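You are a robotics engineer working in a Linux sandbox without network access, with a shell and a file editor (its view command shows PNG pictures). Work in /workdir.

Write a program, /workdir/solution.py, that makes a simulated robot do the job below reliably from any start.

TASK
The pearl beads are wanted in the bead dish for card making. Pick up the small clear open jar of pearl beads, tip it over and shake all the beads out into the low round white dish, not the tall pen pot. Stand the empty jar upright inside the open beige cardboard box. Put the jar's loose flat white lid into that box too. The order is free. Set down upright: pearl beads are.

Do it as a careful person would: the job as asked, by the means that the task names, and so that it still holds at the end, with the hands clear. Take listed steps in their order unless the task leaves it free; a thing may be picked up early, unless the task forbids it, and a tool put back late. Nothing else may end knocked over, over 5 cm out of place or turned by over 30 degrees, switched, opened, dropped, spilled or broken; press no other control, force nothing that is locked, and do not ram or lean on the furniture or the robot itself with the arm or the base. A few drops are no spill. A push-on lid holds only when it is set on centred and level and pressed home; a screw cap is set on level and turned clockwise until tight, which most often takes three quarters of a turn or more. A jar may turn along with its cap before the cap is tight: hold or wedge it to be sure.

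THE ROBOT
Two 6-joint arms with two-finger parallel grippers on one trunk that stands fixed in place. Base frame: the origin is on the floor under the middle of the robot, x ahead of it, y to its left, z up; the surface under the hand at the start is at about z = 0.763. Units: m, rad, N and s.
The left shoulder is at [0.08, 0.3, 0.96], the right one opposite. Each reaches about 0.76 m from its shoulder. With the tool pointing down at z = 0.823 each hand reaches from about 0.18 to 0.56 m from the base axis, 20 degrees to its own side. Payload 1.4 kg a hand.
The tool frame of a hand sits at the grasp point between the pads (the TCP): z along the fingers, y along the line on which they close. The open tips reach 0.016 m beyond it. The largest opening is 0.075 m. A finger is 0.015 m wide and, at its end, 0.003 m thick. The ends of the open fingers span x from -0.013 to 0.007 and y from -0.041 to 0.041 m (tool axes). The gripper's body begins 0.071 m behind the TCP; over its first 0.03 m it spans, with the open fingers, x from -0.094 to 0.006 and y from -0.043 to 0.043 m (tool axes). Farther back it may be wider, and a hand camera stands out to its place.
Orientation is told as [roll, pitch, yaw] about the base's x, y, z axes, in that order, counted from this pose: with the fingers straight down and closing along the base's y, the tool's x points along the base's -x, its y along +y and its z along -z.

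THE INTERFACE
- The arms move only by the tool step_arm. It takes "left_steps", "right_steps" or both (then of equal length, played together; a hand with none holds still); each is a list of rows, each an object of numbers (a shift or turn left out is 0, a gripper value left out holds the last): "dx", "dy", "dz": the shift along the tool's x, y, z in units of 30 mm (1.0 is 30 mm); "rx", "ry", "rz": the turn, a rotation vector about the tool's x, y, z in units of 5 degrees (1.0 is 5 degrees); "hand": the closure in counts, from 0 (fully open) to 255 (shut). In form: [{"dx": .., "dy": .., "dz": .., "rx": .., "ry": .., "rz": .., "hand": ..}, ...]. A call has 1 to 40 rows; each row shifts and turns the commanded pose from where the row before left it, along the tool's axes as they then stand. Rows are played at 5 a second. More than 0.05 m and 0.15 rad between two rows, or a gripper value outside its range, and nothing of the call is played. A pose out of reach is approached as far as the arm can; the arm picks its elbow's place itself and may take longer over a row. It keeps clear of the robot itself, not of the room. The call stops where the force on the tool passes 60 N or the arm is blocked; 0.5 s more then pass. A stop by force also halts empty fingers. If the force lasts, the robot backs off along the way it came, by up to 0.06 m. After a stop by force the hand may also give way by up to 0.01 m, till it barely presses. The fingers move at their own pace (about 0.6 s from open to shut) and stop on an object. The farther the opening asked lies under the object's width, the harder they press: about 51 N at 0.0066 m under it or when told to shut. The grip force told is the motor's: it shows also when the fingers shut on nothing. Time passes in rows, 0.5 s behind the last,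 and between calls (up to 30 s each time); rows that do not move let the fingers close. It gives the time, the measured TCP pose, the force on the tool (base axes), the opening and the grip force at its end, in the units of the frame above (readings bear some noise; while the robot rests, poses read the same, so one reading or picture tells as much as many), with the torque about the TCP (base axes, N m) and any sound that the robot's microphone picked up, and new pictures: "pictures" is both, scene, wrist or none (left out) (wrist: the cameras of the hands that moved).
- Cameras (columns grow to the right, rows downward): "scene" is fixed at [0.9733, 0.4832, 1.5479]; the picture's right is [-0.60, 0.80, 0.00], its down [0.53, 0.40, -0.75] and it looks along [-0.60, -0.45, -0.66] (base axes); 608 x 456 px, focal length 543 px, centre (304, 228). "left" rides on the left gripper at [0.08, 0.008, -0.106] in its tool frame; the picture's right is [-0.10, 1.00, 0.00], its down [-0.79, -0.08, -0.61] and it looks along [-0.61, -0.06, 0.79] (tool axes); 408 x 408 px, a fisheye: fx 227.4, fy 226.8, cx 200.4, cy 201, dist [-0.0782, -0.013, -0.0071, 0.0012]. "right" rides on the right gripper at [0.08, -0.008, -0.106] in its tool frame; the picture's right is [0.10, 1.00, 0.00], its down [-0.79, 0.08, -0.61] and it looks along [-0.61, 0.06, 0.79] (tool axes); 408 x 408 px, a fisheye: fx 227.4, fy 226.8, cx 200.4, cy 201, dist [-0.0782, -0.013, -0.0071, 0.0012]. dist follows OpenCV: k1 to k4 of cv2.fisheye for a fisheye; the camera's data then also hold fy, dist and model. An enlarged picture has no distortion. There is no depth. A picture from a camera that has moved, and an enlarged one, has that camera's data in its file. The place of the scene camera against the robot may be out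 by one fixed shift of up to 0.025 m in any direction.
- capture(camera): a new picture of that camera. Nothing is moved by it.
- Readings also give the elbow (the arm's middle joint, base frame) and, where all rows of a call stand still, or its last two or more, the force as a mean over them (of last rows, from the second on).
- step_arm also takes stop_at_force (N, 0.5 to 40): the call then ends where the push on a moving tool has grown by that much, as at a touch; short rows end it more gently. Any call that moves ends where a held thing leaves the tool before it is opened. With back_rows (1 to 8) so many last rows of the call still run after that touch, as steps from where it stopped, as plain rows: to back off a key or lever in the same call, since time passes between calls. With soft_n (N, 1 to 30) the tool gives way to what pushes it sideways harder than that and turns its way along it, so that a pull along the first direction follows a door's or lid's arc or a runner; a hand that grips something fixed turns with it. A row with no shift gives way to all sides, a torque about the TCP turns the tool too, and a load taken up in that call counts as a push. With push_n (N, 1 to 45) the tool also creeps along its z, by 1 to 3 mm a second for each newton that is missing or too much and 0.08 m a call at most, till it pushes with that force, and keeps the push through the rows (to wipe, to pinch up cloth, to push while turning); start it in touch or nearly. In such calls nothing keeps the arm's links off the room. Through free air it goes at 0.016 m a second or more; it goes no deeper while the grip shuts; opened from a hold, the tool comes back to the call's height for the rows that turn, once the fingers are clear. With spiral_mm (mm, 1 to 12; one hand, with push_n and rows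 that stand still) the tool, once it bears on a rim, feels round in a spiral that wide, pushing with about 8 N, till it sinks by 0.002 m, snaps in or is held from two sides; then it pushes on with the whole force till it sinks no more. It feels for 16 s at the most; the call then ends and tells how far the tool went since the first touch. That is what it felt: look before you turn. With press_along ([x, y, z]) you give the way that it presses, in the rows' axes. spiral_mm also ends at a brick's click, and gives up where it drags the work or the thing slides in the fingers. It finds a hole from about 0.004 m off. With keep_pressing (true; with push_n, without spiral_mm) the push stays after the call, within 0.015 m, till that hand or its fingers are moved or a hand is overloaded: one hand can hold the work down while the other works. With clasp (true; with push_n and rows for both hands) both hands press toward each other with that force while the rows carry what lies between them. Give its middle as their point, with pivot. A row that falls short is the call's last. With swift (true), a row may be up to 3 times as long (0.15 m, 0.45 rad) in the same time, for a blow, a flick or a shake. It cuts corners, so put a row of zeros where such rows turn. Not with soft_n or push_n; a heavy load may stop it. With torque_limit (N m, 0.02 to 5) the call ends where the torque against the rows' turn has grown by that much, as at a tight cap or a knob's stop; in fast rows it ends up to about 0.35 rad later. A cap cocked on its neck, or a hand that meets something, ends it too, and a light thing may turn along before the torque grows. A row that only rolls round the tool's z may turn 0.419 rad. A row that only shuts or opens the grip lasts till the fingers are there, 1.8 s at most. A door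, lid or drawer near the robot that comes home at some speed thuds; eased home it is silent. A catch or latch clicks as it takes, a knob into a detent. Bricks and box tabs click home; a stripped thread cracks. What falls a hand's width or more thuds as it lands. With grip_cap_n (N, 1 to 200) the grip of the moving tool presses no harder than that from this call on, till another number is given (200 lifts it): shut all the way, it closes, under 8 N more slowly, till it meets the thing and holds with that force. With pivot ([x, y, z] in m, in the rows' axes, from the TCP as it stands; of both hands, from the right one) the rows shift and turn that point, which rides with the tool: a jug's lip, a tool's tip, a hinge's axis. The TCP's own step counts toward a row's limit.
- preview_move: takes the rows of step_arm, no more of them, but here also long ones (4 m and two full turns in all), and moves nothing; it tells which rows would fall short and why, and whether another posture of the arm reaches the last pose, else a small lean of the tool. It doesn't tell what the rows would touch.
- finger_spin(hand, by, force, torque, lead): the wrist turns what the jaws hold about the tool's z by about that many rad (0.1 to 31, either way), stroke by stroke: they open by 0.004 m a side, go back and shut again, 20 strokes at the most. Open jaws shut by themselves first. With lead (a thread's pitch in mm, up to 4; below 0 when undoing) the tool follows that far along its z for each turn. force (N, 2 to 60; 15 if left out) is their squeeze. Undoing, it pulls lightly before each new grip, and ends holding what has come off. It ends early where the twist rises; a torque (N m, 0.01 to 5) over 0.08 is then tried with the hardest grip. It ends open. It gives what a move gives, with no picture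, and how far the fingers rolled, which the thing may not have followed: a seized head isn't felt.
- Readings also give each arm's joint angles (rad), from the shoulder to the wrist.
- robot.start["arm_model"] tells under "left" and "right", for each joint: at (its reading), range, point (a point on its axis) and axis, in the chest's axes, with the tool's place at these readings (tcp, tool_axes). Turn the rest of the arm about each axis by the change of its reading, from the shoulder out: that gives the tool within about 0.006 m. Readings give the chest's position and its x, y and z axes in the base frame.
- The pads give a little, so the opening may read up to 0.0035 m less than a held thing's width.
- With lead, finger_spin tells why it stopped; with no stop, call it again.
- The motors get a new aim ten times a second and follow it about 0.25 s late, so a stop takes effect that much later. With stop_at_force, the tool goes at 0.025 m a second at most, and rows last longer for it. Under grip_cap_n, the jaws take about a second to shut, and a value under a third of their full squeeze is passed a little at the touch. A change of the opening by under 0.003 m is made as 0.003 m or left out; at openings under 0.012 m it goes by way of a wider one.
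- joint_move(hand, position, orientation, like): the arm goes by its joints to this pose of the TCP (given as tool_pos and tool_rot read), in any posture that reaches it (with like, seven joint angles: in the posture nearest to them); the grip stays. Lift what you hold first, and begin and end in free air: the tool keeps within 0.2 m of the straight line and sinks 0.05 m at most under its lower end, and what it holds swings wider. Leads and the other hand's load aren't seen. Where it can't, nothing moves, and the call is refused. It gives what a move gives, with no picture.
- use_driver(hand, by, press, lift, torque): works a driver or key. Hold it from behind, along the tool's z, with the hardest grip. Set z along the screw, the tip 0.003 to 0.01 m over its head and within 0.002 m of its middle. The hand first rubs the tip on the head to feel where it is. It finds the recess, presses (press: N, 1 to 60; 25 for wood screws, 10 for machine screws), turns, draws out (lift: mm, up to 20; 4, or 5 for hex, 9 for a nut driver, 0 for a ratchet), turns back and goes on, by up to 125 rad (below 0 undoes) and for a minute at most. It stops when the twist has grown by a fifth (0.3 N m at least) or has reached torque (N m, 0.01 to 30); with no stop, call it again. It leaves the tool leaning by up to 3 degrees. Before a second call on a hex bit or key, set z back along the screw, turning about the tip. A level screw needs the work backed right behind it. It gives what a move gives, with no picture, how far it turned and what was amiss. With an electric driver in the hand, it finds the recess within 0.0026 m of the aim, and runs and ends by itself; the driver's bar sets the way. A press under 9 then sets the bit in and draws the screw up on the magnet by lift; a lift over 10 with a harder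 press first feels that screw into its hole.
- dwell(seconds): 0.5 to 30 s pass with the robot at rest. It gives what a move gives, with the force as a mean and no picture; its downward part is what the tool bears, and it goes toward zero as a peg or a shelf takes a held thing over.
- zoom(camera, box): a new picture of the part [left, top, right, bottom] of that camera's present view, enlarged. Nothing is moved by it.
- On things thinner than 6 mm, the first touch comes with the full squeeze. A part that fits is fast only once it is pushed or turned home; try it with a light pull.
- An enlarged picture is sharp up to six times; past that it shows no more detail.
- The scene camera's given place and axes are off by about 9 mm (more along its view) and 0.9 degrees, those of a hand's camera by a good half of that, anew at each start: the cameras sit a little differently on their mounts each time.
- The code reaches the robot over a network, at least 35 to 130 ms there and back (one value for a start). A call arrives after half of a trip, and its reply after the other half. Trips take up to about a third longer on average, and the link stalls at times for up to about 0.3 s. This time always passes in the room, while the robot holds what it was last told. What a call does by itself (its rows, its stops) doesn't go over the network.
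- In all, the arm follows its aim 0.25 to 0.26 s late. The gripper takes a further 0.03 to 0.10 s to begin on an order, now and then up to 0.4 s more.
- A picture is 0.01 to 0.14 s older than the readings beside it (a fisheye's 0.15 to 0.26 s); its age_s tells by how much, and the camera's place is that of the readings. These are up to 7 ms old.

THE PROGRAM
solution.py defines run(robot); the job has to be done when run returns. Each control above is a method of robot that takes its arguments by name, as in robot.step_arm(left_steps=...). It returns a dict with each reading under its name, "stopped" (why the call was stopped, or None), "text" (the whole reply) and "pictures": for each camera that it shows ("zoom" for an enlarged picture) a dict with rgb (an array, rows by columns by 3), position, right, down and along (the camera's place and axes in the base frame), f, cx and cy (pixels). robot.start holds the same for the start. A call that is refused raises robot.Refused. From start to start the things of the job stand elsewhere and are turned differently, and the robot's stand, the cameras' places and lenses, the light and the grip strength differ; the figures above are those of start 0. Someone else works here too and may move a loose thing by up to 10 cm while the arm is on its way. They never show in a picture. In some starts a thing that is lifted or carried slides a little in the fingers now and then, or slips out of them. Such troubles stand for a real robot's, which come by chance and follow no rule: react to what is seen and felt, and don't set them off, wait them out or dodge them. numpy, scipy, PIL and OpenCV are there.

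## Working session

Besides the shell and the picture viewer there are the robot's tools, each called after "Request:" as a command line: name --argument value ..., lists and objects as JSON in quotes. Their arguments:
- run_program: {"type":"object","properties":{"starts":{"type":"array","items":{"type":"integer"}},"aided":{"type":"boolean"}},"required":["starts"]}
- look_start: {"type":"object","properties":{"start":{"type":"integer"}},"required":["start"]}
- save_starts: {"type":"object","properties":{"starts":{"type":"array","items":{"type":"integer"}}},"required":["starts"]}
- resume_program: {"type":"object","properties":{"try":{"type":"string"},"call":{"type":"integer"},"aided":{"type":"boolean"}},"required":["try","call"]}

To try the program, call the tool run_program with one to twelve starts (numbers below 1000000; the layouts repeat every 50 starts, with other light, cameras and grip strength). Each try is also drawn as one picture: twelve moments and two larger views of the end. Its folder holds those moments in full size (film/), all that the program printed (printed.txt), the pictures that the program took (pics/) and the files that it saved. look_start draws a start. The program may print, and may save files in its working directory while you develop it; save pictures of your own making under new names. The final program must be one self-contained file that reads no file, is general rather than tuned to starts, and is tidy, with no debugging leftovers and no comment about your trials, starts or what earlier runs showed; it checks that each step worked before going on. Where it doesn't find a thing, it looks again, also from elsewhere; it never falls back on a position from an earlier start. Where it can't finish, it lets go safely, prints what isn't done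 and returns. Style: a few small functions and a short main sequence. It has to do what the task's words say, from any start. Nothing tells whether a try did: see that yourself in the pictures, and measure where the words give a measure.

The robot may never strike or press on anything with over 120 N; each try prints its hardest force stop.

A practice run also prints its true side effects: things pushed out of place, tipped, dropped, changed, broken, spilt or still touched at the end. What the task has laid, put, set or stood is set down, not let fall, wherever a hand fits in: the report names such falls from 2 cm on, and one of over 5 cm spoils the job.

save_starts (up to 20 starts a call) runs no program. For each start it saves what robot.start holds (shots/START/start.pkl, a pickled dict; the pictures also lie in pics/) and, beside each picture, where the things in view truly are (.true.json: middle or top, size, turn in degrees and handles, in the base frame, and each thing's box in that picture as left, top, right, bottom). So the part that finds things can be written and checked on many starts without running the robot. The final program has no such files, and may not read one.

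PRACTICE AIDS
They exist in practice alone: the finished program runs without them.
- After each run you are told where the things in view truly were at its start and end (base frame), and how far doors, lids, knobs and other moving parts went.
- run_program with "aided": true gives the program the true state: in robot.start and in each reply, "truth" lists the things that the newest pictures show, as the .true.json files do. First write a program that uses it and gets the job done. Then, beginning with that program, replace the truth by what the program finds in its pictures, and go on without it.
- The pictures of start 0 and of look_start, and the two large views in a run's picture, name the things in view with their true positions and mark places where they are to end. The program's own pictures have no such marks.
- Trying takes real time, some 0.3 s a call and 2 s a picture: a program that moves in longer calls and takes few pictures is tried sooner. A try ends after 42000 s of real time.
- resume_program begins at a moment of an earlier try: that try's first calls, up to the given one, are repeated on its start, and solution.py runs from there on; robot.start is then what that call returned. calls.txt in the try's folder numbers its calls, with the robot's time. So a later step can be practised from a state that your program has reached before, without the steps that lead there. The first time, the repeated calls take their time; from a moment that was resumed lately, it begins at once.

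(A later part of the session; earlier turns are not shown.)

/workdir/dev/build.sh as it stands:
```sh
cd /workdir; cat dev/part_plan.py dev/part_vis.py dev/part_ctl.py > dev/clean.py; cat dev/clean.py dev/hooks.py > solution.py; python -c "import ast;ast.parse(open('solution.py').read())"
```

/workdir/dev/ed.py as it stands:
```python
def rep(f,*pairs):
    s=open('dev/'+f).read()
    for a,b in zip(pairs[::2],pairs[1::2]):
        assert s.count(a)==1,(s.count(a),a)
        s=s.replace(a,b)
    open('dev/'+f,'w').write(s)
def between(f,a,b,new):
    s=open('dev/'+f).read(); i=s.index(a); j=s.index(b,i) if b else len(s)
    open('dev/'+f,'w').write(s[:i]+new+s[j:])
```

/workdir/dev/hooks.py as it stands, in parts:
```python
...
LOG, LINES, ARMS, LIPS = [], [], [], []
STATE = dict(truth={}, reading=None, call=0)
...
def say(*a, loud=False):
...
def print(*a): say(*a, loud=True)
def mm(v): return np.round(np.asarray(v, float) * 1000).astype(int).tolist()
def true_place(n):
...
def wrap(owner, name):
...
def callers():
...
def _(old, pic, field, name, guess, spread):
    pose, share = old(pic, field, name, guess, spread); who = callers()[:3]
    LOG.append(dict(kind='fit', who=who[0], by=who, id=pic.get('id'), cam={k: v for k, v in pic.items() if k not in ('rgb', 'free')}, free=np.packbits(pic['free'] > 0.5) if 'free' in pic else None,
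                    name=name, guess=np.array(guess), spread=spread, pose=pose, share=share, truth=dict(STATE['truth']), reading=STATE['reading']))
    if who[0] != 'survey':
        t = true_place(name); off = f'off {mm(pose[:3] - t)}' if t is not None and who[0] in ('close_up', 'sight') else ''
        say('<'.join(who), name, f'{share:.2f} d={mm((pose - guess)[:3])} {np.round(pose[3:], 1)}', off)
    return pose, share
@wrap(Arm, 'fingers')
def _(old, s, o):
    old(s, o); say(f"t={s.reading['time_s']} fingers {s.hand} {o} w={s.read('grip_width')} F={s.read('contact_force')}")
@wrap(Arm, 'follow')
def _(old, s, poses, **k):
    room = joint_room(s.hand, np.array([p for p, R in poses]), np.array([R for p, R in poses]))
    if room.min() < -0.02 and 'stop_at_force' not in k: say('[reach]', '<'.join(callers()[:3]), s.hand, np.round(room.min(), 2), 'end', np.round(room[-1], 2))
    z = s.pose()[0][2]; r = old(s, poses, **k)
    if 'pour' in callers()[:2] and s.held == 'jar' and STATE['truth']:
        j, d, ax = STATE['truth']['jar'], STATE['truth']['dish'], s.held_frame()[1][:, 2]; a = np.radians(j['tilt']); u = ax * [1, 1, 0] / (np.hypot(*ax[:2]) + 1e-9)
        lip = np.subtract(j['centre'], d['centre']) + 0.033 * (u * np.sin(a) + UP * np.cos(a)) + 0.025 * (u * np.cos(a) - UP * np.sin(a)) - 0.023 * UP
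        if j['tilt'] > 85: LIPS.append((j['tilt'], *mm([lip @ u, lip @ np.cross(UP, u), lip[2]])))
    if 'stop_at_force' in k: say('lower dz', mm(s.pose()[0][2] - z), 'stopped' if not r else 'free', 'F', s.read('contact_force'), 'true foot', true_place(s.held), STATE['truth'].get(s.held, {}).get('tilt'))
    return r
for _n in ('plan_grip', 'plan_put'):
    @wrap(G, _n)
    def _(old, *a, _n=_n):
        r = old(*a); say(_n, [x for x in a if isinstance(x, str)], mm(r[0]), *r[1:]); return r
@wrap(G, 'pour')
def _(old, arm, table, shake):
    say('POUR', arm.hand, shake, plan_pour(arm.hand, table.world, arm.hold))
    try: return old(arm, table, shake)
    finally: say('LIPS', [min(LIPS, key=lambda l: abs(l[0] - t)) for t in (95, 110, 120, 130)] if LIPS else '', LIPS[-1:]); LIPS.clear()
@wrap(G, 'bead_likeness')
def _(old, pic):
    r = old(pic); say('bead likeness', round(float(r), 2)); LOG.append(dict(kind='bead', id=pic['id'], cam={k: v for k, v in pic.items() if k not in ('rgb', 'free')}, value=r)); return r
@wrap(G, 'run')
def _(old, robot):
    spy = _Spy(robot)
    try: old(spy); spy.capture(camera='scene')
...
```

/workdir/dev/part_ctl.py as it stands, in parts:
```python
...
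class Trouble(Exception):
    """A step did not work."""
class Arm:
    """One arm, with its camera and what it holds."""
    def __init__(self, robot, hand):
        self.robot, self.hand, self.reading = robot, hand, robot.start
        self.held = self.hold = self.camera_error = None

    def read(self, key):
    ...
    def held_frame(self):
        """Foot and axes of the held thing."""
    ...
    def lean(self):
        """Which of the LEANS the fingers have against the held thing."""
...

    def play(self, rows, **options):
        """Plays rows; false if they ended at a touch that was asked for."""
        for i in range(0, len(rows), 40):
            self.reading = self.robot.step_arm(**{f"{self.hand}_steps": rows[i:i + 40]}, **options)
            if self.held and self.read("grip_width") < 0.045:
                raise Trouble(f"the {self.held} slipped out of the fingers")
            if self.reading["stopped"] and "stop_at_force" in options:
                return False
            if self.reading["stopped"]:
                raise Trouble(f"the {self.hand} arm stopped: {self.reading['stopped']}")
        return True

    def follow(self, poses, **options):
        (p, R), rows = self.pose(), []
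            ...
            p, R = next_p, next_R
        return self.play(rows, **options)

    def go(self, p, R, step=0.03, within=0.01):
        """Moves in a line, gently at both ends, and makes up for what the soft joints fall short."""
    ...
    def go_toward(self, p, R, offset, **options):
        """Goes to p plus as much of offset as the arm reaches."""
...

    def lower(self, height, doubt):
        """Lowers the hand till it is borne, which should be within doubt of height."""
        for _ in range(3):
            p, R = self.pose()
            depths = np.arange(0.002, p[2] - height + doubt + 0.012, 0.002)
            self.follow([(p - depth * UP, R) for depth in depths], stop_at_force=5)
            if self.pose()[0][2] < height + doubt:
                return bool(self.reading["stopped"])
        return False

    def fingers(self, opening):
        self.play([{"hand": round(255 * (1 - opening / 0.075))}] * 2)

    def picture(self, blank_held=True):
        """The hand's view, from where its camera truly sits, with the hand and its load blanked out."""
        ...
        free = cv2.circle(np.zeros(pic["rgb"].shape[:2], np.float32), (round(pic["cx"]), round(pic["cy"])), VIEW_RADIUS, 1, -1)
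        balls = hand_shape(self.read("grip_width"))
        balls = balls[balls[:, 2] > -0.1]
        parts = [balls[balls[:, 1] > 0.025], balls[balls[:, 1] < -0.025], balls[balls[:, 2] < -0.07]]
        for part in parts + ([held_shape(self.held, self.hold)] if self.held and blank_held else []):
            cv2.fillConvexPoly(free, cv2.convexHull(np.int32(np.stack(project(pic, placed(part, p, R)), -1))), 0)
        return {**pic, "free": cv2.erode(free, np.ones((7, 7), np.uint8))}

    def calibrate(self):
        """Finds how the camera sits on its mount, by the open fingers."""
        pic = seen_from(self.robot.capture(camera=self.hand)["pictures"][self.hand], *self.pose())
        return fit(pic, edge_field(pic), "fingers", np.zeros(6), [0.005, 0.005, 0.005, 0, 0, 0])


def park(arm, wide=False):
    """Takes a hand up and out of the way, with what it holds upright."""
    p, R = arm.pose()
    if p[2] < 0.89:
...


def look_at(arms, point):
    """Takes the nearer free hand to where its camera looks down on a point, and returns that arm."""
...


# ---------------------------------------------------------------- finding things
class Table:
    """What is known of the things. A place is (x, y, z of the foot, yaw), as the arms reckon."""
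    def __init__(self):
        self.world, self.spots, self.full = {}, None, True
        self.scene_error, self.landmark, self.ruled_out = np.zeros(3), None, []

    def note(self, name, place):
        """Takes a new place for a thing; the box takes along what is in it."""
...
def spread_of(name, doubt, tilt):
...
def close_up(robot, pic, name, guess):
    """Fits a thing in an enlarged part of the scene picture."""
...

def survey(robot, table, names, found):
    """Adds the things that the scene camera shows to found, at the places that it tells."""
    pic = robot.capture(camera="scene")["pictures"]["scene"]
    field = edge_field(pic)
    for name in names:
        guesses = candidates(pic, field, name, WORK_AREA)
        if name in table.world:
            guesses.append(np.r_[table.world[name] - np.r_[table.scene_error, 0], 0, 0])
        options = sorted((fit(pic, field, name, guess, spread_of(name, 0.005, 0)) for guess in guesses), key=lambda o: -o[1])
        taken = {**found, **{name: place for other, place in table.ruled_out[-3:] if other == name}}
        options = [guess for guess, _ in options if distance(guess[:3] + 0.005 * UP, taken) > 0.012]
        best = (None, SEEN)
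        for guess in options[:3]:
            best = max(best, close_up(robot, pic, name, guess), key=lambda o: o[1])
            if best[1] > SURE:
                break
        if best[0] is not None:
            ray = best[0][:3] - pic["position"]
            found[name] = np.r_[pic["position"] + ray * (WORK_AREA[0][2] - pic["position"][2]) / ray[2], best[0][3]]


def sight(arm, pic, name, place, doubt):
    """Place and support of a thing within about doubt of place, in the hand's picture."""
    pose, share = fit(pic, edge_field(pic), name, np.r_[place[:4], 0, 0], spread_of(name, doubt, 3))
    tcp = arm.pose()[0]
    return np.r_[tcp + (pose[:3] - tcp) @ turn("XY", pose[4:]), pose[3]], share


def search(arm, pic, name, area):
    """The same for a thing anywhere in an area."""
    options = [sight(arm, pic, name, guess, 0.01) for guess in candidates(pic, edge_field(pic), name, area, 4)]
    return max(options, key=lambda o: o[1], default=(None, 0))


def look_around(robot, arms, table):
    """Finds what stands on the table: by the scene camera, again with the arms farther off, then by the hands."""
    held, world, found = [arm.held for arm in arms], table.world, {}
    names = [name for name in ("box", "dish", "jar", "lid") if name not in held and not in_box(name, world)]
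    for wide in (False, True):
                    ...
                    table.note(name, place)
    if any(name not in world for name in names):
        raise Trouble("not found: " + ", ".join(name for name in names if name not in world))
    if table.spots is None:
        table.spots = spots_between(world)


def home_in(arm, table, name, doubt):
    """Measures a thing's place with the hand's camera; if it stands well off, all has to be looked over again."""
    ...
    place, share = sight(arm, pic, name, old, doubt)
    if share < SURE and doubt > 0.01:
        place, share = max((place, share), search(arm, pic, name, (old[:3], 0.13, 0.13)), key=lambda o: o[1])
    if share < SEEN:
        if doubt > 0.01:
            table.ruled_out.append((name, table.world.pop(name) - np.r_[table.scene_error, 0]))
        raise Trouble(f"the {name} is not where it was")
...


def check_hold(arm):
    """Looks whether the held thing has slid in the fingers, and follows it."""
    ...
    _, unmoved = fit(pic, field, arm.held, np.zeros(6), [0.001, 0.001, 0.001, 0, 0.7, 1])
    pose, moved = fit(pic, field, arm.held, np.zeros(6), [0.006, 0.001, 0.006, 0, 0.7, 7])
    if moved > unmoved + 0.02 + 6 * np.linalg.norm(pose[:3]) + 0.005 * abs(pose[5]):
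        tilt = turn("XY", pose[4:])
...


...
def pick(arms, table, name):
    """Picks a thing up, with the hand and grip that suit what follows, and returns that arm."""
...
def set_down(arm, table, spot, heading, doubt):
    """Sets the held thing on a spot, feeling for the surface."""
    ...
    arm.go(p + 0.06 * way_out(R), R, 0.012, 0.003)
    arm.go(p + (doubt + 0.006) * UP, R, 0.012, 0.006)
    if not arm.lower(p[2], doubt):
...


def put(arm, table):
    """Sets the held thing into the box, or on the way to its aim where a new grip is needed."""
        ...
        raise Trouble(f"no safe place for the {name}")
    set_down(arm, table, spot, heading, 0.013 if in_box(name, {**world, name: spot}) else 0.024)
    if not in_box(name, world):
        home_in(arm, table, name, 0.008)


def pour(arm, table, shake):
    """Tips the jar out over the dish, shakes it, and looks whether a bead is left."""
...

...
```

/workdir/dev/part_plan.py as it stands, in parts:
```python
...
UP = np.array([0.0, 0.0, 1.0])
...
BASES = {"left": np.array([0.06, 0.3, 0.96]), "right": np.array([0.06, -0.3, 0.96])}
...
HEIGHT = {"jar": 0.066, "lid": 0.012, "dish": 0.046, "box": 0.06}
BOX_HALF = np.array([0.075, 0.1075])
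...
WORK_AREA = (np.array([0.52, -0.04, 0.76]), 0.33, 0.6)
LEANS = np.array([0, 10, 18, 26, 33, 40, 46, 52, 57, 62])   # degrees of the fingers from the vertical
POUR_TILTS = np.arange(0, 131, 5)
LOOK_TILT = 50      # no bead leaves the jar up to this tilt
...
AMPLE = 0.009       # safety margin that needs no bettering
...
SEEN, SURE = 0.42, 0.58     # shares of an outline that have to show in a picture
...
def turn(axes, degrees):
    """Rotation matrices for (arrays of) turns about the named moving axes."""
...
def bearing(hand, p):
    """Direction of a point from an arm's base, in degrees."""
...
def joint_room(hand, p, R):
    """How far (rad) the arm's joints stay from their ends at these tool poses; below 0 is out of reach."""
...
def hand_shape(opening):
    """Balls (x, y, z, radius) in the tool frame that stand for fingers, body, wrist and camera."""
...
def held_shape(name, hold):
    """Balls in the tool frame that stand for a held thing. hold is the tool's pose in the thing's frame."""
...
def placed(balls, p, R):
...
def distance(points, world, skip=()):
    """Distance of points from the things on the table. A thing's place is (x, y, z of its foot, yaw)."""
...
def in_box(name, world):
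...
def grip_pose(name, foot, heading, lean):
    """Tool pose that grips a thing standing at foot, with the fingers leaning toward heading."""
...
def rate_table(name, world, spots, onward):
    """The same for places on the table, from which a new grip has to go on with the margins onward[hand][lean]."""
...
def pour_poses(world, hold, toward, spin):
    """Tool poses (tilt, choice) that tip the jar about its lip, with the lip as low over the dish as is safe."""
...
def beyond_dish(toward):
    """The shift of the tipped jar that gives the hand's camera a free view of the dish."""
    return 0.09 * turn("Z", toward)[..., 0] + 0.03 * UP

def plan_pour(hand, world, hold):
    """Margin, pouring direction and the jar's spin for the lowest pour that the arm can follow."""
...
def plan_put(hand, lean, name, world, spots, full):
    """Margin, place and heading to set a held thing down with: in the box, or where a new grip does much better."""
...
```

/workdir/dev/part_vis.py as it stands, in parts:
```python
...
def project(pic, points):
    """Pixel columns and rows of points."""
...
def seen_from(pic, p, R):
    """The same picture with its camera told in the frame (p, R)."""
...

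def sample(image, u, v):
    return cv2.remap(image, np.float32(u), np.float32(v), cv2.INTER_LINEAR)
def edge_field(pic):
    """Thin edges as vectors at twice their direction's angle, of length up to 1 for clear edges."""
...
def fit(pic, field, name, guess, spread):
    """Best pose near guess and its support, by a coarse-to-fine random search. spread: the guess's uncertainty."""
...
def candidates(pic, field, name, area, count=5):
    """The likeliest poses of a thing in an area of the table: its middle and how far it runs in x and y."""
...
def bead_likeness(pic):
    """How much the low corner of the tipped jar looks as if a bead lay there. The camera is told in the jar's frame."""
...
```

View /workdir/dev/out/a.png

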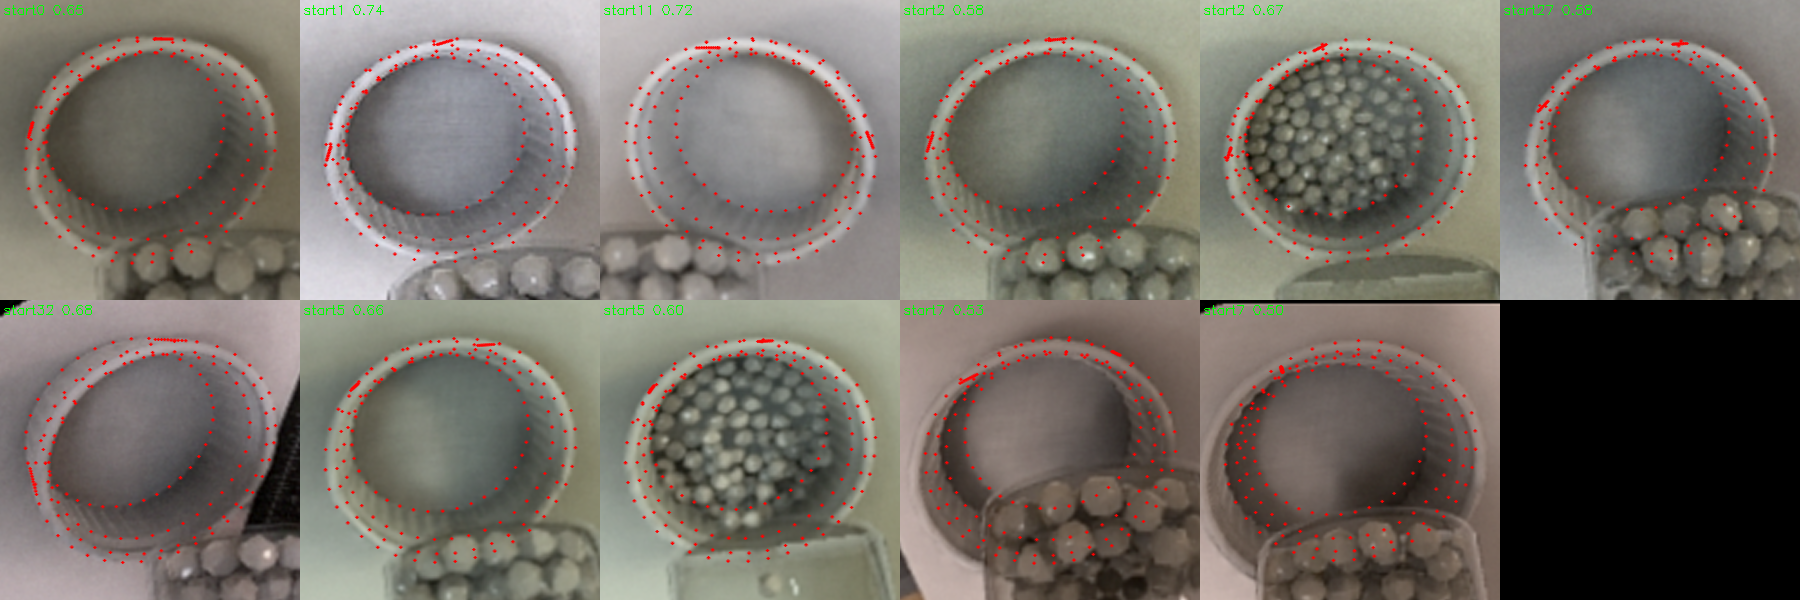

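```bash
cd /workdir && cat > dev/tmp.py <<'E'
import sys; sys.path.insert(0,'dev')
from ed import *
rep('part_plan.py',
'''    return 0.09 * turn("Z", toward)[..., 0] + 0.03 * UP''','''    return 0.105 * turn("Z", toward)[..., 0] + 0.03 * UP''')
between('part_ctl.py','    def play(self','    def follow(self','''    def play(self, rows, **options):
        for i in range(0, len(rows), 40):
            self.reading = self.robot.step_arm(**{f"{self.hand}_steps": rows[i:i + 40]}, **options)
            if self.held and self.read("grip_width") < 0.045:
                raise Trouble(f"the {self.held} slipped out of the fingers")
            if self.reading["stopped"]:
                raise Trouble(f"the {self.hand} arm stopped: {self.reading['stopped']}")

''')
rep('part_ctl.py','def follow(self, poses, **options):','def follow(self, poses):','        return self.play(rows, **options)\n','        self.play(rows)\n')
between('part_ctl.py','    def lower(self','    def fingers(self','''    def lower(self, height, doubt):
        """Lowers the hand gently till it is borne; false if that is not within doubt of height."""
        while self.pose()[0][2] > height - doubt:
            p, R = self.pose()
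            self.play([{}] * 5, push_n=2, press_along=[float(a) for a in -UP @ R])
            if p[2] - self.pose()[0][2] < 0.003:
                return abs(p[2] - height) < doubt
        return False

''')
between('part_ctl.py','    def calibrate(self','def park(','''    def calibrate(self):
        """Finds how the camera sits on its mount, by the open fingers."""
        pic = seen_from(self.robot.capture(camera=self.hand)["pictures"][self.hand], *self.pose())
        pose, share = fit(pic, edge_field(pic), "fingers", np.zeros(6), [0.005, 0.005, 0.005, 0, 0, 0])
        if share > SEEN:
            self.camera_error = pose[:3]


''')
rep('part_ctl.py','self.held = self.hold = self.camera_error = None','self.held, self.hold, self.camera_error = None, None, np.zeros(3)',
'''        balls = hand_shape(self.read("grip_width"))
        balls = balls[balls[:, 2] > -0.1]
        parts = [balls[balls[:, 1] > 0.025], balls[balls[:, 1] < -0.025], balls[balls[:, 2] < -0.07]]
        for part in parts + ([held_shape(self.held, self.hold)] if self.held and blank_held else []):
            cv2.fillConvexPoly(free, cv2.convexHull(np.int32(np.stack(project(pic, placed(part, p, R)), -1))), 0)
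        return {**pic, "free": cv2.erode(free, np.ones((7, 7), np.uint8))}
''','''        balls = hand_shape(self.read("grip_width"))
        balls = balls[balls[:, 2] > -0.1]
        parts = [balls[balls[:, 1] > 0.025], balls[balls[:, 1] < -0.025], balls[balls[:, 2] < -0.07]]
        parts += [held_shape(self.held, self.hold)] if self.held and blank_held else []
        return blanked({**pic, "free": free}, [placed(part, p, R) for part in parts])
''',
'''        self.world, self.spots, self.full = {}, None, True
        self.scene_error, self.landmark, self.ruled_out = np.zeros(3), None, []
''','''        self.world, self.spots, self.beads_left, self.pours = {}, None, True, 0
        self.scene_error, self.landmark, self.ruled_out, self.unchecked = np.zeros(3), None, {}, set()

    @property
    def full(self):
        """Whether the jar is still to be poured from."""
        return self.beads_left and self.pours < 4
''')
rep('part_vis.py','def sample(image','''def blanked(pic, bodies):
    """The same picture without what lies behind these convex bodies, each given by points."""
    free = np.ones_like(pic["free"])
    for points in bodies:
        cv2.fillConvexPoly(free, cv2.convexHull(np.int32(np.stack(project(pic, points), -1))), 0)
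    return {**pic, "free": pic["free"] * cv2.erode(free, np.ones((7, 7), np.uint8))}


def near_walls(box, eye):
    """The walls of the box that hide some of its inside from the eye, in short pieces."""
    axes, pieces = turn("Z", box[3]), []
    corners = np.array([(1, 1, 0), (-1, 1, 0), (-1, -1, 0), (1, -1, 0), (1, 1, 0)]) * [*BOX_HALF, 0] @ axes.T + box[:3]
    for a, b in zip(corners, corners[1:]):
        if np.cross(b - a, eye - a)[2] < 0:
            foot = np.linspace(a, b, 6)
            pieces += [np.vstack([foot[i:i + 2], foot[i:i + 2] + HEIGHT["box"] * UP]) for i in range(5)]
    return pieces


def sample(image''')
between('part_ctl.py','def survey(','def search(','''def survey(robot, table, names, found):
    """Adds the things that the scene camera shows to found, at the places that it tells."""
    pic = robot.capture(camera="scene")["pictures"]["scene"]
    field = edge_field(pic)

    def on_table(pose):
        ray = pose[:3] - pic["position"]
        return np.r_[pic["position"] + ray * (WORK_AREA[0][2] - pic["position"][2]) / ray[2], pose[3]]

    for name in names:
        guesses, last = candidates(pic, field, name, WORK_AREA), None
        if name in table.world:
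            last = np.r_[table.world[name] - np.r_[table.scene_error, 0], 0, 0]
            guesses.append(last)
        taken = {**found, name: table.ruled_out[name]} if name in table.ruled_out else found
        options = sorted((fit(pic, field, name, guess, spread_of(name, 0.005, 0)) for guess in guesses), key=lambda o: -o[1])
        best = SEEN
        for guess in [guess for guess, _ in options if distance(guess[:3] + 0.005 * UP, taken) > 0.012][:3]:
            pose, share = close_up(robot, pic, name, guess)
            moved = last is not None and np.linalg.norm((on_table(pose) - last[:4])[:2]) > 0.03
            if share > (SURE if moved else best):
                best, found[name] = share, on_table(pose)
            if best > SURE:
                break


def sight(arm, pic, name, place, doubt):
    """Place and support of a thing within about doubt of place, in the hand's picture."""
    field, tcp = edge_field(pic), arm.pose()[0]
    pose, share = fit(pic, field, name, np.r_[place[:4], 0, 0], spread_of(name, doubt, 3))
    if name == "dish":  # its rings can be taken for one another, which puts it too far or too near
        ray = np.r_[pose[:3] + HEIGHT[name] * UP - pic["position"], 0, 0, 0]
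        pose, share = max((fit(pic, field, name, pose * [1, 1, 1, 0, 0, 0] + k * ray, spread_of(name, 0.003, 3))
                           for k in (-0.2, -0.1, 0, 0.1)), key=lambda o: o[1] - 2 * abs(o[0][2] - place[2]))
    return np.r_[tcp + (pose[:3] - tcp) @ turn("XY", pose[4:]), pose[3]], share


''')
rep('part_ctl.py','''    if any(name not in world for name in names):
        raise''','''    if any(name not in world for name in names):
        table.ruled_out.clear()
        raise''',
'''            table.ruled_out.append((name, table.world.pop(name) - np.r_[table.scene_error, 0]))''',
'''            table.ruled_out[name] = table.world.pop(name) - np.r_[table.scene_error, 0]''',
'''    if share < SURE and doubt > 0.01:
        place, share = max((place, share), search(arm, pic, name, (old[:3], 0.13, 0.13)), key=lambda o: o[1])
''','''    if share < SURE and doubt > 0.01:
        place, share = max((place, share), search(arm, pic, name, (old[:3], 0.13, 0.13)), key=lambda o: o[1])
''',
'''[0.006, 0.001, 0.006, 0, 0.7, 7])
    if moved > unmoved + 0.02 + 6 * np.linalg.norm(pose[:3]) + 0.005 * abs(pose[5]):''','''[0.006, 0.001, 0.006, 0, 0.7, 4])
    if moved > unmoved + 0.02 + 6 * np.linalg.norm(pose[:3]) + 0.01 * abs(pose[5]):''',
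'0.013 if in_box(name, {**world, name: spot}) else 0.024)\n    if not in_box(name, world):\n        home_in(arm, table, name, 0.008)',
'0.018 if in_box(name, {**world, name: spot}) else 0.028)\n    if in_box(name, world):\n        table.unchecked.add(name)\n    else:\n        home_in(arm, table, name, 0.008)',
'''    arm.go(p + (doubt + 0.006) * UP, R, 0.012, 0.006)''','''    arm.go(p + doubt * UP, R, 0.012, 0.006)''')
between('part_ctl.py','def pour(',None,'''def tip_back(arm, poses):
    """Rights the jar along the pouring path, so that the lip stays over the dish while beads may still come."""
    p, R = arm.pose()
    i = np.argmax([np.trace(axes.T @ R) for _, axes in poses])
    rises = np.interp(POUR_TILTS, [0, 90, 130], [0.045, 0.01, 0])[:, None] * UP
    arm.follow([(q + p - poses[i][0] + rises[k], axes) for k, (q, axes) in enumerate(poses[:i + 1])][::-1])


def pour(arm, table):
    """Tips the jar out over the dish, shakes it, and looks whether a bead is left."""
    _, toward, spin = plan_pour(arm.hand, table.world, arm.hold)
    look, ahead = LOOK_TILT // 5, turn("Z", toward)[:, 0]

    def path(shift=0):
        p, R, _ = pour_poses(table.world, arm.hold, toward, spin)
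        return list(zip(p[:, 0] + shift, R[:, 0]))

    p, R = path(0.045 * UP)[0]
    arm.go_toward(p, R, 0.02 * UP - 0.08 * R[:, 2] * [1, 1, 0], step=0.02)
    home_in(arm, table, "dish", 0.02)
    try:
        poses = path(beyond_dish(toward))
        arm.go(*poses[0], 0.02)
        arm.follow(poses[1:look + 1])
        arm.go(*poses[look])
        check_hold(arm)
        home_in(arm, table, "dish", 0.007)
        poses = path()
        arm.go(*poses[look], 0.012, 0.004)
        arm.follow(poses[look + 1:look + 4])
        for pose in poses[look + 4:]:
            arm.go(*pose, 0.005, 0.005)
        p, R = path(0.005 * UP)[-1]
        for swing in np.array([0.01, 0.012, 0.014]) + 0.002 * min(table.pours, 2):
            arm.go(p, R, 0.005, 0.005)
            arm.follow([(p + swing * ahead, R), (p - swing * ahead, R)] * 3 + [(p, R)])
        arm.follow(path(0.005 * UP)[-2:look + 3:-1])
        check_hold(arm)
        table.beads_left = bead_likeness(seen_from(arm.picture(blank_held=False), *arm.held_frame())) > 0.4
        table.pours += 1
    finally:
        if arm.read("grip_width") > 0.045:
            tip_back(arm, path())


def check_places(arms, table):
    """Looks where the things are that left the hand in or over the box; what is not seen there is looked for anew."""
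    world = table.world
    for back in (0, 1):
        if table.unchecked:
            arm = look_at(arms, world["box"][:3], back)
            home_in(arm, table, "box", 0.015)
            pic = arm.picture()
            pic = blanked(pic, near_walls(world["box"], pic["position"]))
            for name in list(table.unchecked):
                place, share = sight(arm, pic, name, world[name], 0.012)
                if share > SEEN:
                    table.note(name, place)
                    table.unchecked.remove(name)
            park(arm)
    for name in table.unchecked:
        del world[name]
    table.unchecked.clear()


def recover(arms, table):
    """Frees the fingers that hold nothing."""
    for arm in arms:
        arm.reading = arm.robot.dwell(seconds=1)
        if arm.held and arm.read("grip_width") < 0.045:
            table.world[arm.held] = np.r_[arm.held_frame()[0][:2], table.spots[0, 2], 0]
            if in_box(arm.held, table.world):
                table.unchecked.add(arm.held)
            arm.held = None
        if not arm.held:
            arm.fingers(0.075)


def next_step(robot, arms, table):
    """Takes the lid, or else the jar, one move nearer to its end."""
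    look_around(robot, arms, table)
    if not table.unchecked:
        arm = next((arm for arm in arms if arm.held), None) or pick(arms, table, "jar" if in_box("lid", table.world) else "lid")
        if arm.held == "jar" and table.full:
            margin = plan_pour(arm.hand, table.world, arm.hold)[0]
            if margin >= AMPLE or margin + 0.004 >= plan_put(arm.hand, arm.lean(), "jar", table.world, table.spots, True)[0]:
                while table.full:
                    pour(arm, table)
        put(arm, table)
    check_places(arms, table)


def give_up(arms, table):
    """Sets what is still held on the freest place of the table, and takes the hands away."""
    for arm in arms:
        if arm.held:
            spots, rated = rate_table(arm.held, table.world, table.spots, {hand: 1 for hand in BASES})
            margins, headings = (part[:, arm.lean()] for part in rated[arm.hand])
            set_down(arm, table, spots[margins.argmax()], headings[margins.argmax()], 0.04)
        park(arm)


def attempt(robot, step, *arguments):
    """Runs a step, and tells whether it went without trouble."""
    try:
        step(*arguments)
        return True
    except (Trouble, robot.Refused) as trouble:
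        print("Trouble:", trouble)
        return False


def run(robot):
    arms, table = [Arm(robot, hand) for hand in BASES], Table()

    def boxed(name):
        return in_box(name, table.world) and name not in table.unchecked and name not in [arm.held for arm in arms]

    for arm in arms:
        arm.calibrate()
    for _ in range(14):
        if not attempt(robot, next_step, robot, arms, table):
            attempt(robot, recover, arms, table)
        if boxed("lid") and boxed("jar"):
            break
    else:
        attempt(robot, give_up, arms, table)
    for job, done in (("emptying the jar into the dish", not table.beads_left),
                      ("standing the jar in the box", boxed("jar")), ("putting the lid into the box", boxed("lid"))):
        if not done:
            print("Not done:", job)
''')
between('part_ctl.py','def look_at(','# ---------------------------------------------------------------- finding','''def look_at(arms, point, view=0):
    """Takes a free hand to where its camera looks down on a point, and returns that arm. Views differ in their side."""
    free = [arm for arm in arms if not arm.held]
    arm = min(free, key=lambda arm: np.linalg.norm(point - BASES[arm.hand]))
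    aside = 40 * view * np.sign(BASES[arm.hand][1])
    R = grip_pose("lid", point, bearing(arm.hand, point) - aside, LEANS)[1]
    p = point + (0.14 + 0.04 * view) * UP - 0.09 * R[..., 2] * [1, 1, 0]
    i = np.minimum(joint_room(arm.hand, p, R), 0.1).argmax()
    for other in arms:
        if other is not arm:
            park(other)
    arm.go(p[i], R[i], 0.04)
    return arm


''')
rep('part_ctl.py','''    for back in (0, 1):
        if table.unchecked:
            arm = look_at(arms, world["box"][:3], back)''','''    for view in (0, 1, -1):
        if table.unchecked:
            arm = look_at(arms, world["box"][:3], view)''','(0.14 + 0.04 * view) * UP','(0.14 + 0.03 * abs(view)) * UP')
between('hooks.py',"@wrap(Arm, 'follow')","for _n in",'''@wrap(Arm, 'follow')
def _(old, s, poses):
    room = joint_room(s.hand, np.array([p for p, R in poses]), np.array([R for p, R in poses]))
    if room.min() < -0.02: say('[reach]', '<'.join(callers()[:3]), s.hand, np.round(room.min(), 2), 'end', np.round(room[-1], 2))
    old(s, poses)
    if callers()[0] == 'pour' and len(poses) == 3:
        pic = s.picture(); pl, sh = sight(s, pic, 'dish', TABLES[0].world['dish'], 0.004); say('[65]', round(sh, 2), mm((pl - TABLES[0].world['dish'])[:3]))
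    if 'pour' in callers()[:2] and s.held == 'jar' and STATE['truth']:
        j, d, ax = STATE['truth']['jar'], STATE['truth']['dish'], s.held_frame()[1][:, 2]; a = np.radians(j['tilt']); u = ax * [1, 1, 0] / (np.hypot(*ax[:2]) + 1e-9)
        lip = np.subtract(j['centre'], d['centre']) + 0.033 * (u * np.sin(a) + UP * np.cos(a)) + 0.025 * (u * np.cos(a) - UP * np.sin(a)) - 0.023 * UP
        if j['tilt'] > 85: LIPS.append((j['tilt'], *mm([lip @ u, lip @ np.cross(UP, u), lip[2]])))
@wrap(Arm, 'lower')
def _(old, s, h, d):
    z = s.pose()[0][2]; r = old(s, h, d)
    say('lower', s.held, 'dz', mm(s.pose()[0][2] - z), 'vs expected', mm(s.pose()[0][2] - h), r, 'F', s.read('contact_force'), 'true over table', STATE['truth'] and mm(true_place(s.held)[2] - true_place('dish')[2]), 'tilt', STATE['truth'].get(s.held, {}).get('tilt'))
    return r
@wrap(G, 'check_hold')
def _(old, s):
    h = s.hold; old(s)
    if h is not s.hold: say('[slid]', s.held, mm(h[0] - s.hold[0]), 'tilt', np.round(np.degrees(np.arccos(-s.hold[1][2, 2]) - np.arccos(-h[1][2, 2])), 1))
    if STATE['truth']:
        t = STATE['truth'][s.held]; f, ax = s.held_frame(); say('  hold', s.held, 'bel-true', mm(f + ax[:, 2] * HEIGHT[s.held] / 2 - t['centre']), 'tilt bel', round(np.degrees(np.arccos(ax[2, 2]))), 'true', t.get('tilt'))
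TABLES = []
@wrap(Table, '__init__')
def _(old, s): old(s); TABLES.append(s)
''')
rep('hooks.py',"def _(old, arm, table, shake):\n    say('POUR', arm.hand, shake,","def _(old, arm, table):\n    say('POUR', arm.hand, table.pours,","old(arm, table, shake)","old(arm, table)",
"    if who[0] != 'survey':","    if who[0] != 'survey' and 'search' not in who and not (name == 'dish' and spread[0] == 0.003):",
"@wrap(Arm, 'fingers')","""@wrap(G, 'sight')
def _(old, arm, pic, name, place, doubt):
    r = old(arm, pic, name, place, doubt); t = true_place(name)
    if name == 'dish' or 'search' in callers()[:2]: say('  =>', callers()[1], name, round(r[1], 2), 'd', mm((r[0] - place)[:3]), 'off', t is not None and mm(r[0][:3] - t))
    return r
@wrap(Arm, 'fingers')""")
E
python dev/tmp.py && bash dev/build.sh && cat > dev/su.sh <<'E'
# short summary of runs
for r in "$@"; do echo "== $r $(grep -o 't=[0-9]*' $r/detail.txt | tail -1)"; grep -h '^!\|truth\]\|stopped\]\|reach\]\|text\]\|slid\]\|\[65\|LIPS\|likeness\|lower\|plan_grip\|=> pour\|Error' $r/detail.txt | sed 's/ F \[[^]]*\]//; s/, /,/g; s/^  //' | cut -c1-135; done
E
```

```text
(no output)
```

Request:
run_program --starts '[7,32,24,26]' --aided true

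```text
start 7: the program ran to its end; ended at 28 s after 27 calls; force stops 0; side effects: none; picture: runs/012_start7/film.png
truly, at the start (base frame, m): pearl beads jar middle [0.529, -0.022, 0.796], turned -123.0 degrees; bead dish middle [0.341, 0.166, 0.786], turned 9.0 degrees; card box top [0.424, -0.302, 0.764], turned -22.0 degrees; jar lid middle [0.425, 0.011, 0.769], turned -96.0 degrees; card box middle [0.424, -0.302, 0.793], turned -22.0 degrees; paper sheet middle [0.693, 0.44, 0.765], its own corners [[0.687, 0.568, 0.763], [0.573, 0.486, 0.763], [0.7, 0.311, 0.766], [0.813, 0.393, 0.766]], 100% lying open; paper sheet middle [0.697, 0.444, 0.765], its own corners [[0.687, 0.572, 0.763], [0.576, 0.487, 0.763], [0.706, 0.316, 0.766], [0.818, 0.4, 0.766]], 100% lying open; cover of the winter card middle [0.73, 0.159, 0.766], turned to -0.0 degrees (shut 0.0, open 170.0); press cover plate middle [0.712, -0.512, 0.805], turned to 0.0 degrees (shut 0.0, open 108.0); press bed middle [0.715, -0.511, 0.797], slid to 0.0 (shut 0.0, open 0.25); gift tag middle [0.795, 0.308, 0.775], turned -83.0 degrees; craft mat middle [0.784, 0.173, 0.764], turned -96.0 degrees
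truly, at the end (base frame, m): pearl beads jar middle [0.529, -0.022, 0.796], turned -123.0 degrees; bead dish middle [0.341, 0.166, 0.786], turned 9.0 degrees; card box top [0.424, -0.302, 0.764], turned -22.0 degrees; jar lid middle [0.425, 0.011, 0.769], turned -96.0 degrees; card box middle [0.424, -0.302, 0.793], turned -22.0 degrees; press cover plate middle [0.712, -0.512, 0.805], turned to 0.0 degrees (shut 0.0, open 108.0); press bed middle [0.715, -0.511, 0.797], slid to 0.0 (shut 0.0, open 0.25); press crank middle [0.852, -0.401, 0.812], turned to 0.0 degrees (shut 0.0, open 1800.0); gift tag middle [0.742, 0.0, 0.773], turned -130.0 degrees
truly, parts that move: cover of the winter card turns from 0 (shut) to 170 (open) degrees: -0 at the start, -0 to -0 on the way, -0 at the end; press cover plate turns from 0 (shut) to 108 (open) degrees: 0 at the start, 0 to 0 on the way, 0 at the end; press bed slides from 0 (shut) to 250 (open) mm: 0 at the start, 0 to 0 on the way, 0 at the end; press crank turns from 0 (shut) to 1800 (open) degrees: 0 at the start, 0 to 0 on the way, 0 at the end
solution.py", line 683, in look_around
    place, share = search(arm, pic, name, (point, 0.2, 0.2))
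                   ~~~~~~^^^^^^^^^^^^^^^^^^^^^^^^^^^^^^^^^^^
  File "solution.py", line 658, in search
    options = [sight(arm, pic, name, guess, 0.01) for guess in candidates(pic, edge_field(pic), name, area, 4)]
               ~~~~~^^^^^^^^^^^^^^^^^^^^^^^^^^^^^
  File "solution.py", line 974, in <lambda>
    new = lambda *a, **k: g(old, *a, **k)
                          ~^^^^^^^^^^^^^^
  File "solution.py", line 994, in _
    if name == 'dish' or 'search' in callers()[:2]: say('  =>', callers()[1], name, round(r[1], 2), 'd', mm((r[0] - place)[:3]), 'off', t is not None and mm(r[0][:3] - t))
                                                                                                             ~~~~~^~~~~~~
ValueError: operands could not be broadcast together with shapes (4,) (6,)

start 32: the program ran to its end; ended at 247 s after 161 calls; force stops 0; side effects: none; picture: runs/012_start32/film.png
truly, at the start (base frame, m): pearl beads jar middle [0.61, -0.029, 0.791], turned 56.0 degrees; bead dish middle [0.628, 0.2, 0.781], turned -120.0 degrees; card box top [0.708, -0.186, 0.76], turned 90.0 degrees; jar lid middle [0.513, 0.088, 0.764], turned -94.0 degrees; card box middle [0.708, -0.186, 0.788], turned 90.0 degrees; cover of the winter card middle [0.812, 0.247, 0.762], turned to -0.0 degrees (shut 0.0, open 170.0); press cover plate middle [0.82, -0.424, 0.801], turned to 0.0 degrees (shut 0.0, open 108.0)
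truly, at the end (base frame, m): pearl beads jar middle [0.655, -0.172, 0.795], turned 36.0 degrees; bead dish middle [0.629, 0.202, 0.781], turned -121.0 degrees; card box top [0.708, -0.186, 0.76], turned 90.0 degrees; jar lid middle [0.708, -0.203, 0.768], turned -150.0 degrees; card box middle [0.708, -0.186, 0.788], turned 90.0 degrees
truly, parts that move: cover of the winter card turns from 0 (shut) to 170 (open) degrees: -0 at the start, -0 to -0 on the way, -0 at the end; press cover plate turns from 0 (shut) to 108 (open) degrees: 0 at the start, 0 to 0 on the way, 0 at the end; press bed slides from 0 (shut) to 250 (open) mm: 0 at the start, 0 to 0 on the way, 0 at the end; press crank turns from 0 (shut) to 1800 (open) degrees: 0 at the start, 0 to 0 on the way, 0 at the end; press roller turns from 0 (shut) to 360 (open) degrees: -0 at the start, -0 to -0 on the way, -0 at the end; floating hinge of the press cover slides from 0 (shut) to 1 (open) mm: -0.3 at the start, -0.3 to -0.3 on the way, -0.3 at the end; roller bearings slides from 0 (shut) to 3 (open) mm: -0 at the start, -0 to -0 on the way, -0 at the end

start 24: the program ran to its end; ended at 257 s after 165 calls; force stops 0; side effects: none; picture: runs/012_start24/film.png
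truly, at the start (base frame, m): pearl beads jar middle [0.454, -0.005, 0.787], turned -36.0 degrees; bead dish middle [0.531, 0.373, 0.777], turned -25.0 degrees; card box top [0.661, -0.126, 0.756], turned -99.0 degrees; jar lid middle [0.437, 0.122, 0.76], turned -85.0 degrees; card box middle [0.661, -0.126, 0.784], turned -99.0 degrees; cover of the winter card middle [0.707, 0.328, 0.758], turned to -0.0 degrees (shut 0.0, open 170.0); winter card middle [0.707, 0.328, 0.758], turned -84.0 degrees; craft mat middle [0.757, 0.353, 0.756], turned -85.0 degrees; gift tag middle [0.75, 0.175, 0.764], turned -118.0 degrees; paper sheet middle [0.614, 0.596, 0.756], its own corners [[0.582, 0.72, 0.755], [0.487, 0.617, 0.755], [0.647, 0.472, 0.758], [0.741, 0.575, 0.758]], 100% lying open; paper sheet middle [0.617, 0.601, 0.756], its own corners [[0.581, 0.724, 0.755], [0.489, 0.619, 0.755], [0.652, 0.477, 0.758], [0.744, 0.582, 0.758]], 100% lying open; gift tag middle [0.741, 0.488, 0.767], turned -71.0 degrees; press cover plate middle [0.824, -0.333, 0.797], turned to 0.0 degrees (shut 0.0, open 108.0); press bed middle [0.827, -0.331, 0.789], slid to 0.0 (shut 0.0, open 0.25)
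truly, at the end (base frame, m): pearl beads jar middle [0.685, -0.136, 0.791], turned -34.0 degrees; bead dish middle [0.531, 0.373, 0.777], turned -25.0 degrees; card box top [0.66, -0.126, 0.756], turned -98.0 degrees; jar lid middle [0.627, -0.109, 0.764], turned -114.0 degrees; card box middle [0.66, -0.126, 0.784], turned -98.0 degrees
truly, parts that move: cover of the winter card turns from 0 (shut) to 170 (open) degrees: -0 at the start, -0 to -0 on the way, -0 at the end; press cover plate turns from 0 (shut) to 108 (open) degrees: 0 at the start, 0 to 0 on the way, 0 at the end; press bed slides from 0 (shut) to 250 (open) mm: 0 at the start, 0 to 0 on the way, 0 at the end; press crank turns from 0 (shut) to 1800 (open) degrees: 0 at the start, 0 to 0 on the way, 0 at the end; press roller turns from 0 (shut) to 360 (open) degrees: -0 at the start, -0 to -0 on the way, -0 at the end; floating hinge of the press cover slides from 0 (shut) to 1 (open) mm: -0.3 at the start, -0.3 to -0.3 on the way, -0.3 at the end; roller bearings slides from 0 (shut) to 3 (open) mm: -0 at the start, -0 to -0 on the way, -0 at the end
#120 Trouble: the jar stands elsewhere

start 26: the program ran to its end; ended at 40 s after 28 calls; force stops 0; side effects: jar pearls/cap is still touched; picture: runs/012_start26/film.png
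truly, at the start (base frame, m): pearl beads jar middle [0.568, 0.025, 0.782], turned 91.0 degrees; bead dish middle [0.564, 0.35, 0.772], turned -90.0 degrees; card box top [0.681, -0.157, 0.75], turned -59.0 degrees; jar lid middle [0.499, 0.102, 0.755], turned -94.0 degrees; card box middle [0.681, -0.157, 0.779], turned -59.0 degrees; cover of the winter card middle [0.799, 0.261, 0.753], turned to -0.0 degrees (shut 0.0, open 170.0); press cover plate middle [0.806, -0.41, 0.791], turned to 0.0 degrees (shut 0.0, open 108.0); press bed middle [0.809, -0.409, 0.784], slid to 0.0 (shut 0.0, open 0.25); paper sheet middle [0.752, 0.541, 0.751], its own corners [[0.74, 0.669, 0.749], [0.63, 0.582, 0.749], [0.764, 0.413, 0.752], [0.874, 0.499, 0.752]], 100% lying open
truly, at the end (base frame, m): pearl beads jar middle [0.568, 0.025, 0.782], turned 91.0 degrees; bead dish middle [0.564, 0.35, 0.772], turned -90.0 degrees; card box top [0.681, -0.157, 0.75], turned -59.0 degrees; jar lid middle [0.582, -0.214, 0.888], turned -101.0 degrees; card box middle [0.681, -0.157, 0.779], turned -59.0 degrees; press cover plate middle [0.806, -0.41, 0.791], turned to 0.0 degrees (shut 0.0, open 108.0); press bed middle [0.809, -0.409, 0.784], slid to 0.0 (shut 0.0, open 0.25); press crank middle [0.942, -0.294, 0.799], turned to 0.0 degrees (shut 0.0, open 1800.0); roller bearings middle [0.933, -0.42, 0.813], slid to -0.0 (shut 0.0, open 0.003); press roller middle [0.933, -0.42, 0.81], turned to -0.0 degrees (shut 0.0, open 360.0); gift tag middle [0.816, 0.103, 0.759], turned -128.0 degrees; embossing press middle [0.933, -0.42, 0.805], turned -94.0 degrees; card panel middle [0.992, -0.163, 0.749], turned -92.0 degrees
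truly, parts that move: cover of the winter card turns from 0 (shut) to 170 (open) degrees: -0 at the start, -0 to -0 on the way, -0 at the end; press cover plate turns from 0 (shut) to 108 (open) degrees: 0 at the start, 0 to 0 on the way, 0 at the end; press bed slides from 0 (shut) to 250 (open) mm: 0 at the start, 0 to 0 on the way, 0 at the end; press crank turns from 0 (shut) to 1800 (open) degrees: 0 at the start, 0 to 0 on the way, 0 at the end; press roller turns from 0 (shut) to 360 (open) degrees: -0 at the start, -0 to -0 on the way, -0 at the end; roller bearings slides from 0 (shut) to 3 (open) mm: -0 at the start, -0 to -0 on the way, -0 at the end
 share), search(arm, pic, name, (old[:3], 0.13, 0.13)), key=lambda o: o[1])
                                       ~~~~~~^^^^^^^^^^^^^^^^^^^^^^^^^^^^^^^^^^^^^^^
  File "solution.py", line 658, in search
    options = [sight(arm, pic, name, guess, 0.01) for guess in candidates(pic, edge_field(pic), name, area, 4)]
               ~~~~~^^^^^^^^^^^^^^^^^^^^^^^^^^^^^
  File "solution.py", line 974, in <lambda>
    new = lambda *a, **k: g(old, *a, **k)
                          ~^^^^^^^^^^^^^^
  File "solution.py", line 994, in _
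    if name == 'dish' or 'search' in callers()[:2]: say('  =>', callers()[1], name, round(r[1], 2), 'd', mm((r[0] - place)[:3]), 'off', t is not None and mm(r[0][:3] - t))
                                                                                                             ~~~~~^~~~~~~
ValueError: operands could not be broadcast together with shapes (4,) (6,)
```

```bash
cd /workdir && sed -i "s/mm((r\[0\] - place)\[:3\])/mm(r[0][:3] - place[:3])/" dev/hooks.py && bash dev/build.sh; bash dev/su.sh runs/012_start32 runs/012_start24; grep -h "hold " runs/012_start{32,24}/detail.txt | grep bel-; cut -c1-150 runs/012_start7/detail.txt | head -24; cut -c1-150 runs/012_start26/detail.txt | sed -n 8,22p
```

```text
== runs/012_start32 t=240
#10 plan_grip ['lid'] 4 right 6
#23 [truth] lid moved by [-2,2,1] tilt 0
#35 lower lid dz -14 vs expected 3 True true over table 4 tilt 1
#49 plan_grip ['jar'] 3 left 9
#65   => pour dish 0.77 d [-7,-3,3] off [4,-2,-6]
#70   => pour dish 0.73 d [-1,4,1] off [3,2,-4]
#75 [65] 0.39 [0,-1,-1]
#102 bead likeness 0.37
#103 LIPS [(96,-15,-6,20),(111,-19,-4,31),(121,-20,-8,34),(130,-19,-8,49)] [(131,-21,-9,43)]
#115 lower jar dz -33 vs expected -5 True true over table 0 tilt 1
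#126 plan_grip ['jar'] 5 right 4
#151 lower jar dz -15 vs expected 2 True true over table 4 tilt 2
== runs/012_start24 t=249
#11 plan_grip ['lid'] 8 right 4
#35 lower lid dz -16 vs expected 3 True true over table 4 tilt 1
#49 plan_grip ['jar'] 16 left 8
#64 [slid] jar [0,-1,0] tilt -3.7
#66   => pour dish 0.74 d [0,0,-9] off [-1,8,5]
#71   => pour dish 0.61 d [3,-10,0] off [1,-2,6]
#75 [65] 0.33 [2,-2,-2]
#98 bead likeness 0.22
#99 LIPS [(97,-12,7,24),(112,-12,8,31),(122,-12,10,44),(131,-13,12,55)] [(131,-12,11,66)]
#107 lower jar dz -20 vs expected 7 True true over table 0 tilt 2
#117 plan_grip ['jar'] 8 right 7
! #120 Trouble: the jar stands elsewhere
#129 plan_grip ['jar'] 8 right 7
#147 [slid] jar [0,0,1] tilt -4.8
#155 lower jar dz -9 vs expected 6 True true over table 4 tilt 3
  #26   hold lid bel-true [0, 5, 6] tilt bel 0 true 1
  #29   hold lid bel-true [3, -1, 3] tilt bel 0 true 1
  #62   hold jar bel-true [8, 1, -8] tilt bel 1 true 1
  #69   hold jar bel-true [4, 1, -6] tilt bel 50 true 51
  #101   hold jar bel-true [5, 3, -6] tilt bel 70 true 72
  #141   hold jar bel-true [0, 5, 5] tilt bel 1 true 1
  #143   hold jar bel-true [2, 0, 3] tilt bel 0 true 1
  #26   hold lid bel-true [-7, 18, 12] tilt bel 0 true 0
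  #29   hold lid bel-true [2, 6, 9] tilt bel 0 true 1
  #64   hold jar bel-true [-3, -8, 15] tilt bel 4 true 1
  #70   hold jar bel-true [0, -2, 3] tilt bel 50 true 52
  #97   hold jar bel-true [-2, 2, 2] tilt bel 70 true 72
  #144   hold jar bel-true [-8, 15, 20] tilt bel 0 true 0
  #147   hold jar bel-true [0, 2, 15] tilt bel 5 true 3
  #1 calibrate<run<<module> fingers 0.85 d=[10, -6, -7] [0. 0. 0.] 
  #2 calibrate<run<<module> fingers 0.84 d=[14, -2, -10] [0. 0. 0.] 
  #7 close_up<survey<look_around box 0.54 d=[16, -2, 33] [157.2   0.    0. ] off [-9, 1, 24]
  #8 close_up<survey<look_around box 0.27 d=[5, -6, 6] [3.6 0.  0. ] off [421, 788, 5]
  #9 close_up<survey<look_around box 0.15 d=[-5, -2, 8] [173.   0.   0.] off [378, 32, 4]
  #10 close_up<survey<look_around dish 0.69 d=[-17, -22, 24] [0. 0. 0.] off [-7, -2, 24]
  #11 close_up<survey<look_around jar 0.34 d=[-9, -5, 10] [0. 0. 0.] off [-324, -222, 6]
  #12 close_up<survey<look_around jar 0.23 d=[9, 6, 0] [0. 0. 0.] off [-165, -68, -4]
  #13 close_up<survey<look_around jar 0.20 d=[-8, 0, 8] [0. 0. 0.] off [307, -393, 4]
  #14 close_up<survey<look_around lid 0.23 d=[-4, -4, 1] [0. 0. 0.] off [417, -127, 6]
  #15 close_up<survey<look_around lid 0.33 d=[5, -6, 20] [0. 0. 0.] off [373, 188, 16]
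  #19 close_up<survey<look_around jar 0.17 d=[2, 7, -1] [0. 0. 0.] off [-287, -187, -5]
  #20 close_up<survey<look_around jar 0.17 d=[-10, -6, 9] [0. 0. 0.] off [-278, -248, 6]
  #21 close_up<survey<look_around jar 0.14 d=[2, 1, 0] [0. 0. 0.] off [-316, -208, -5]
  #22 close_up<survey<look_around lid 0.38 d=[20, -4, 6] [0. 0. 0.] off [265, 44, 4]
  #23 close_up<survey<look_around lid 0.21 d=[9, -5, -9] [0. 0. 0.] off [206, -359, -12]
  #24 close_up<survey<look_around lid 0.50 d=[-22, -20, 29] [0. 0. 0.] off [-7, -1, 23]
Traceback (most recent call last):
  File "solution.py", line 1039, in _
    try: old(spy); spy.capture(camera='scene')
         ~~~^^^^^
  File "solution.py", line 923, in run
    if not attempt(robot, next_step, robot, arms, table):
           ~~~~~~~^^^^^^^^^^^^^^^^^^^^^^^^^^^^^^^^^^^^^^
Traceback (most recent call last):
  File "solution.py", line 1039, in _
    try: old(spy); spy.capture(camera='scene')
```

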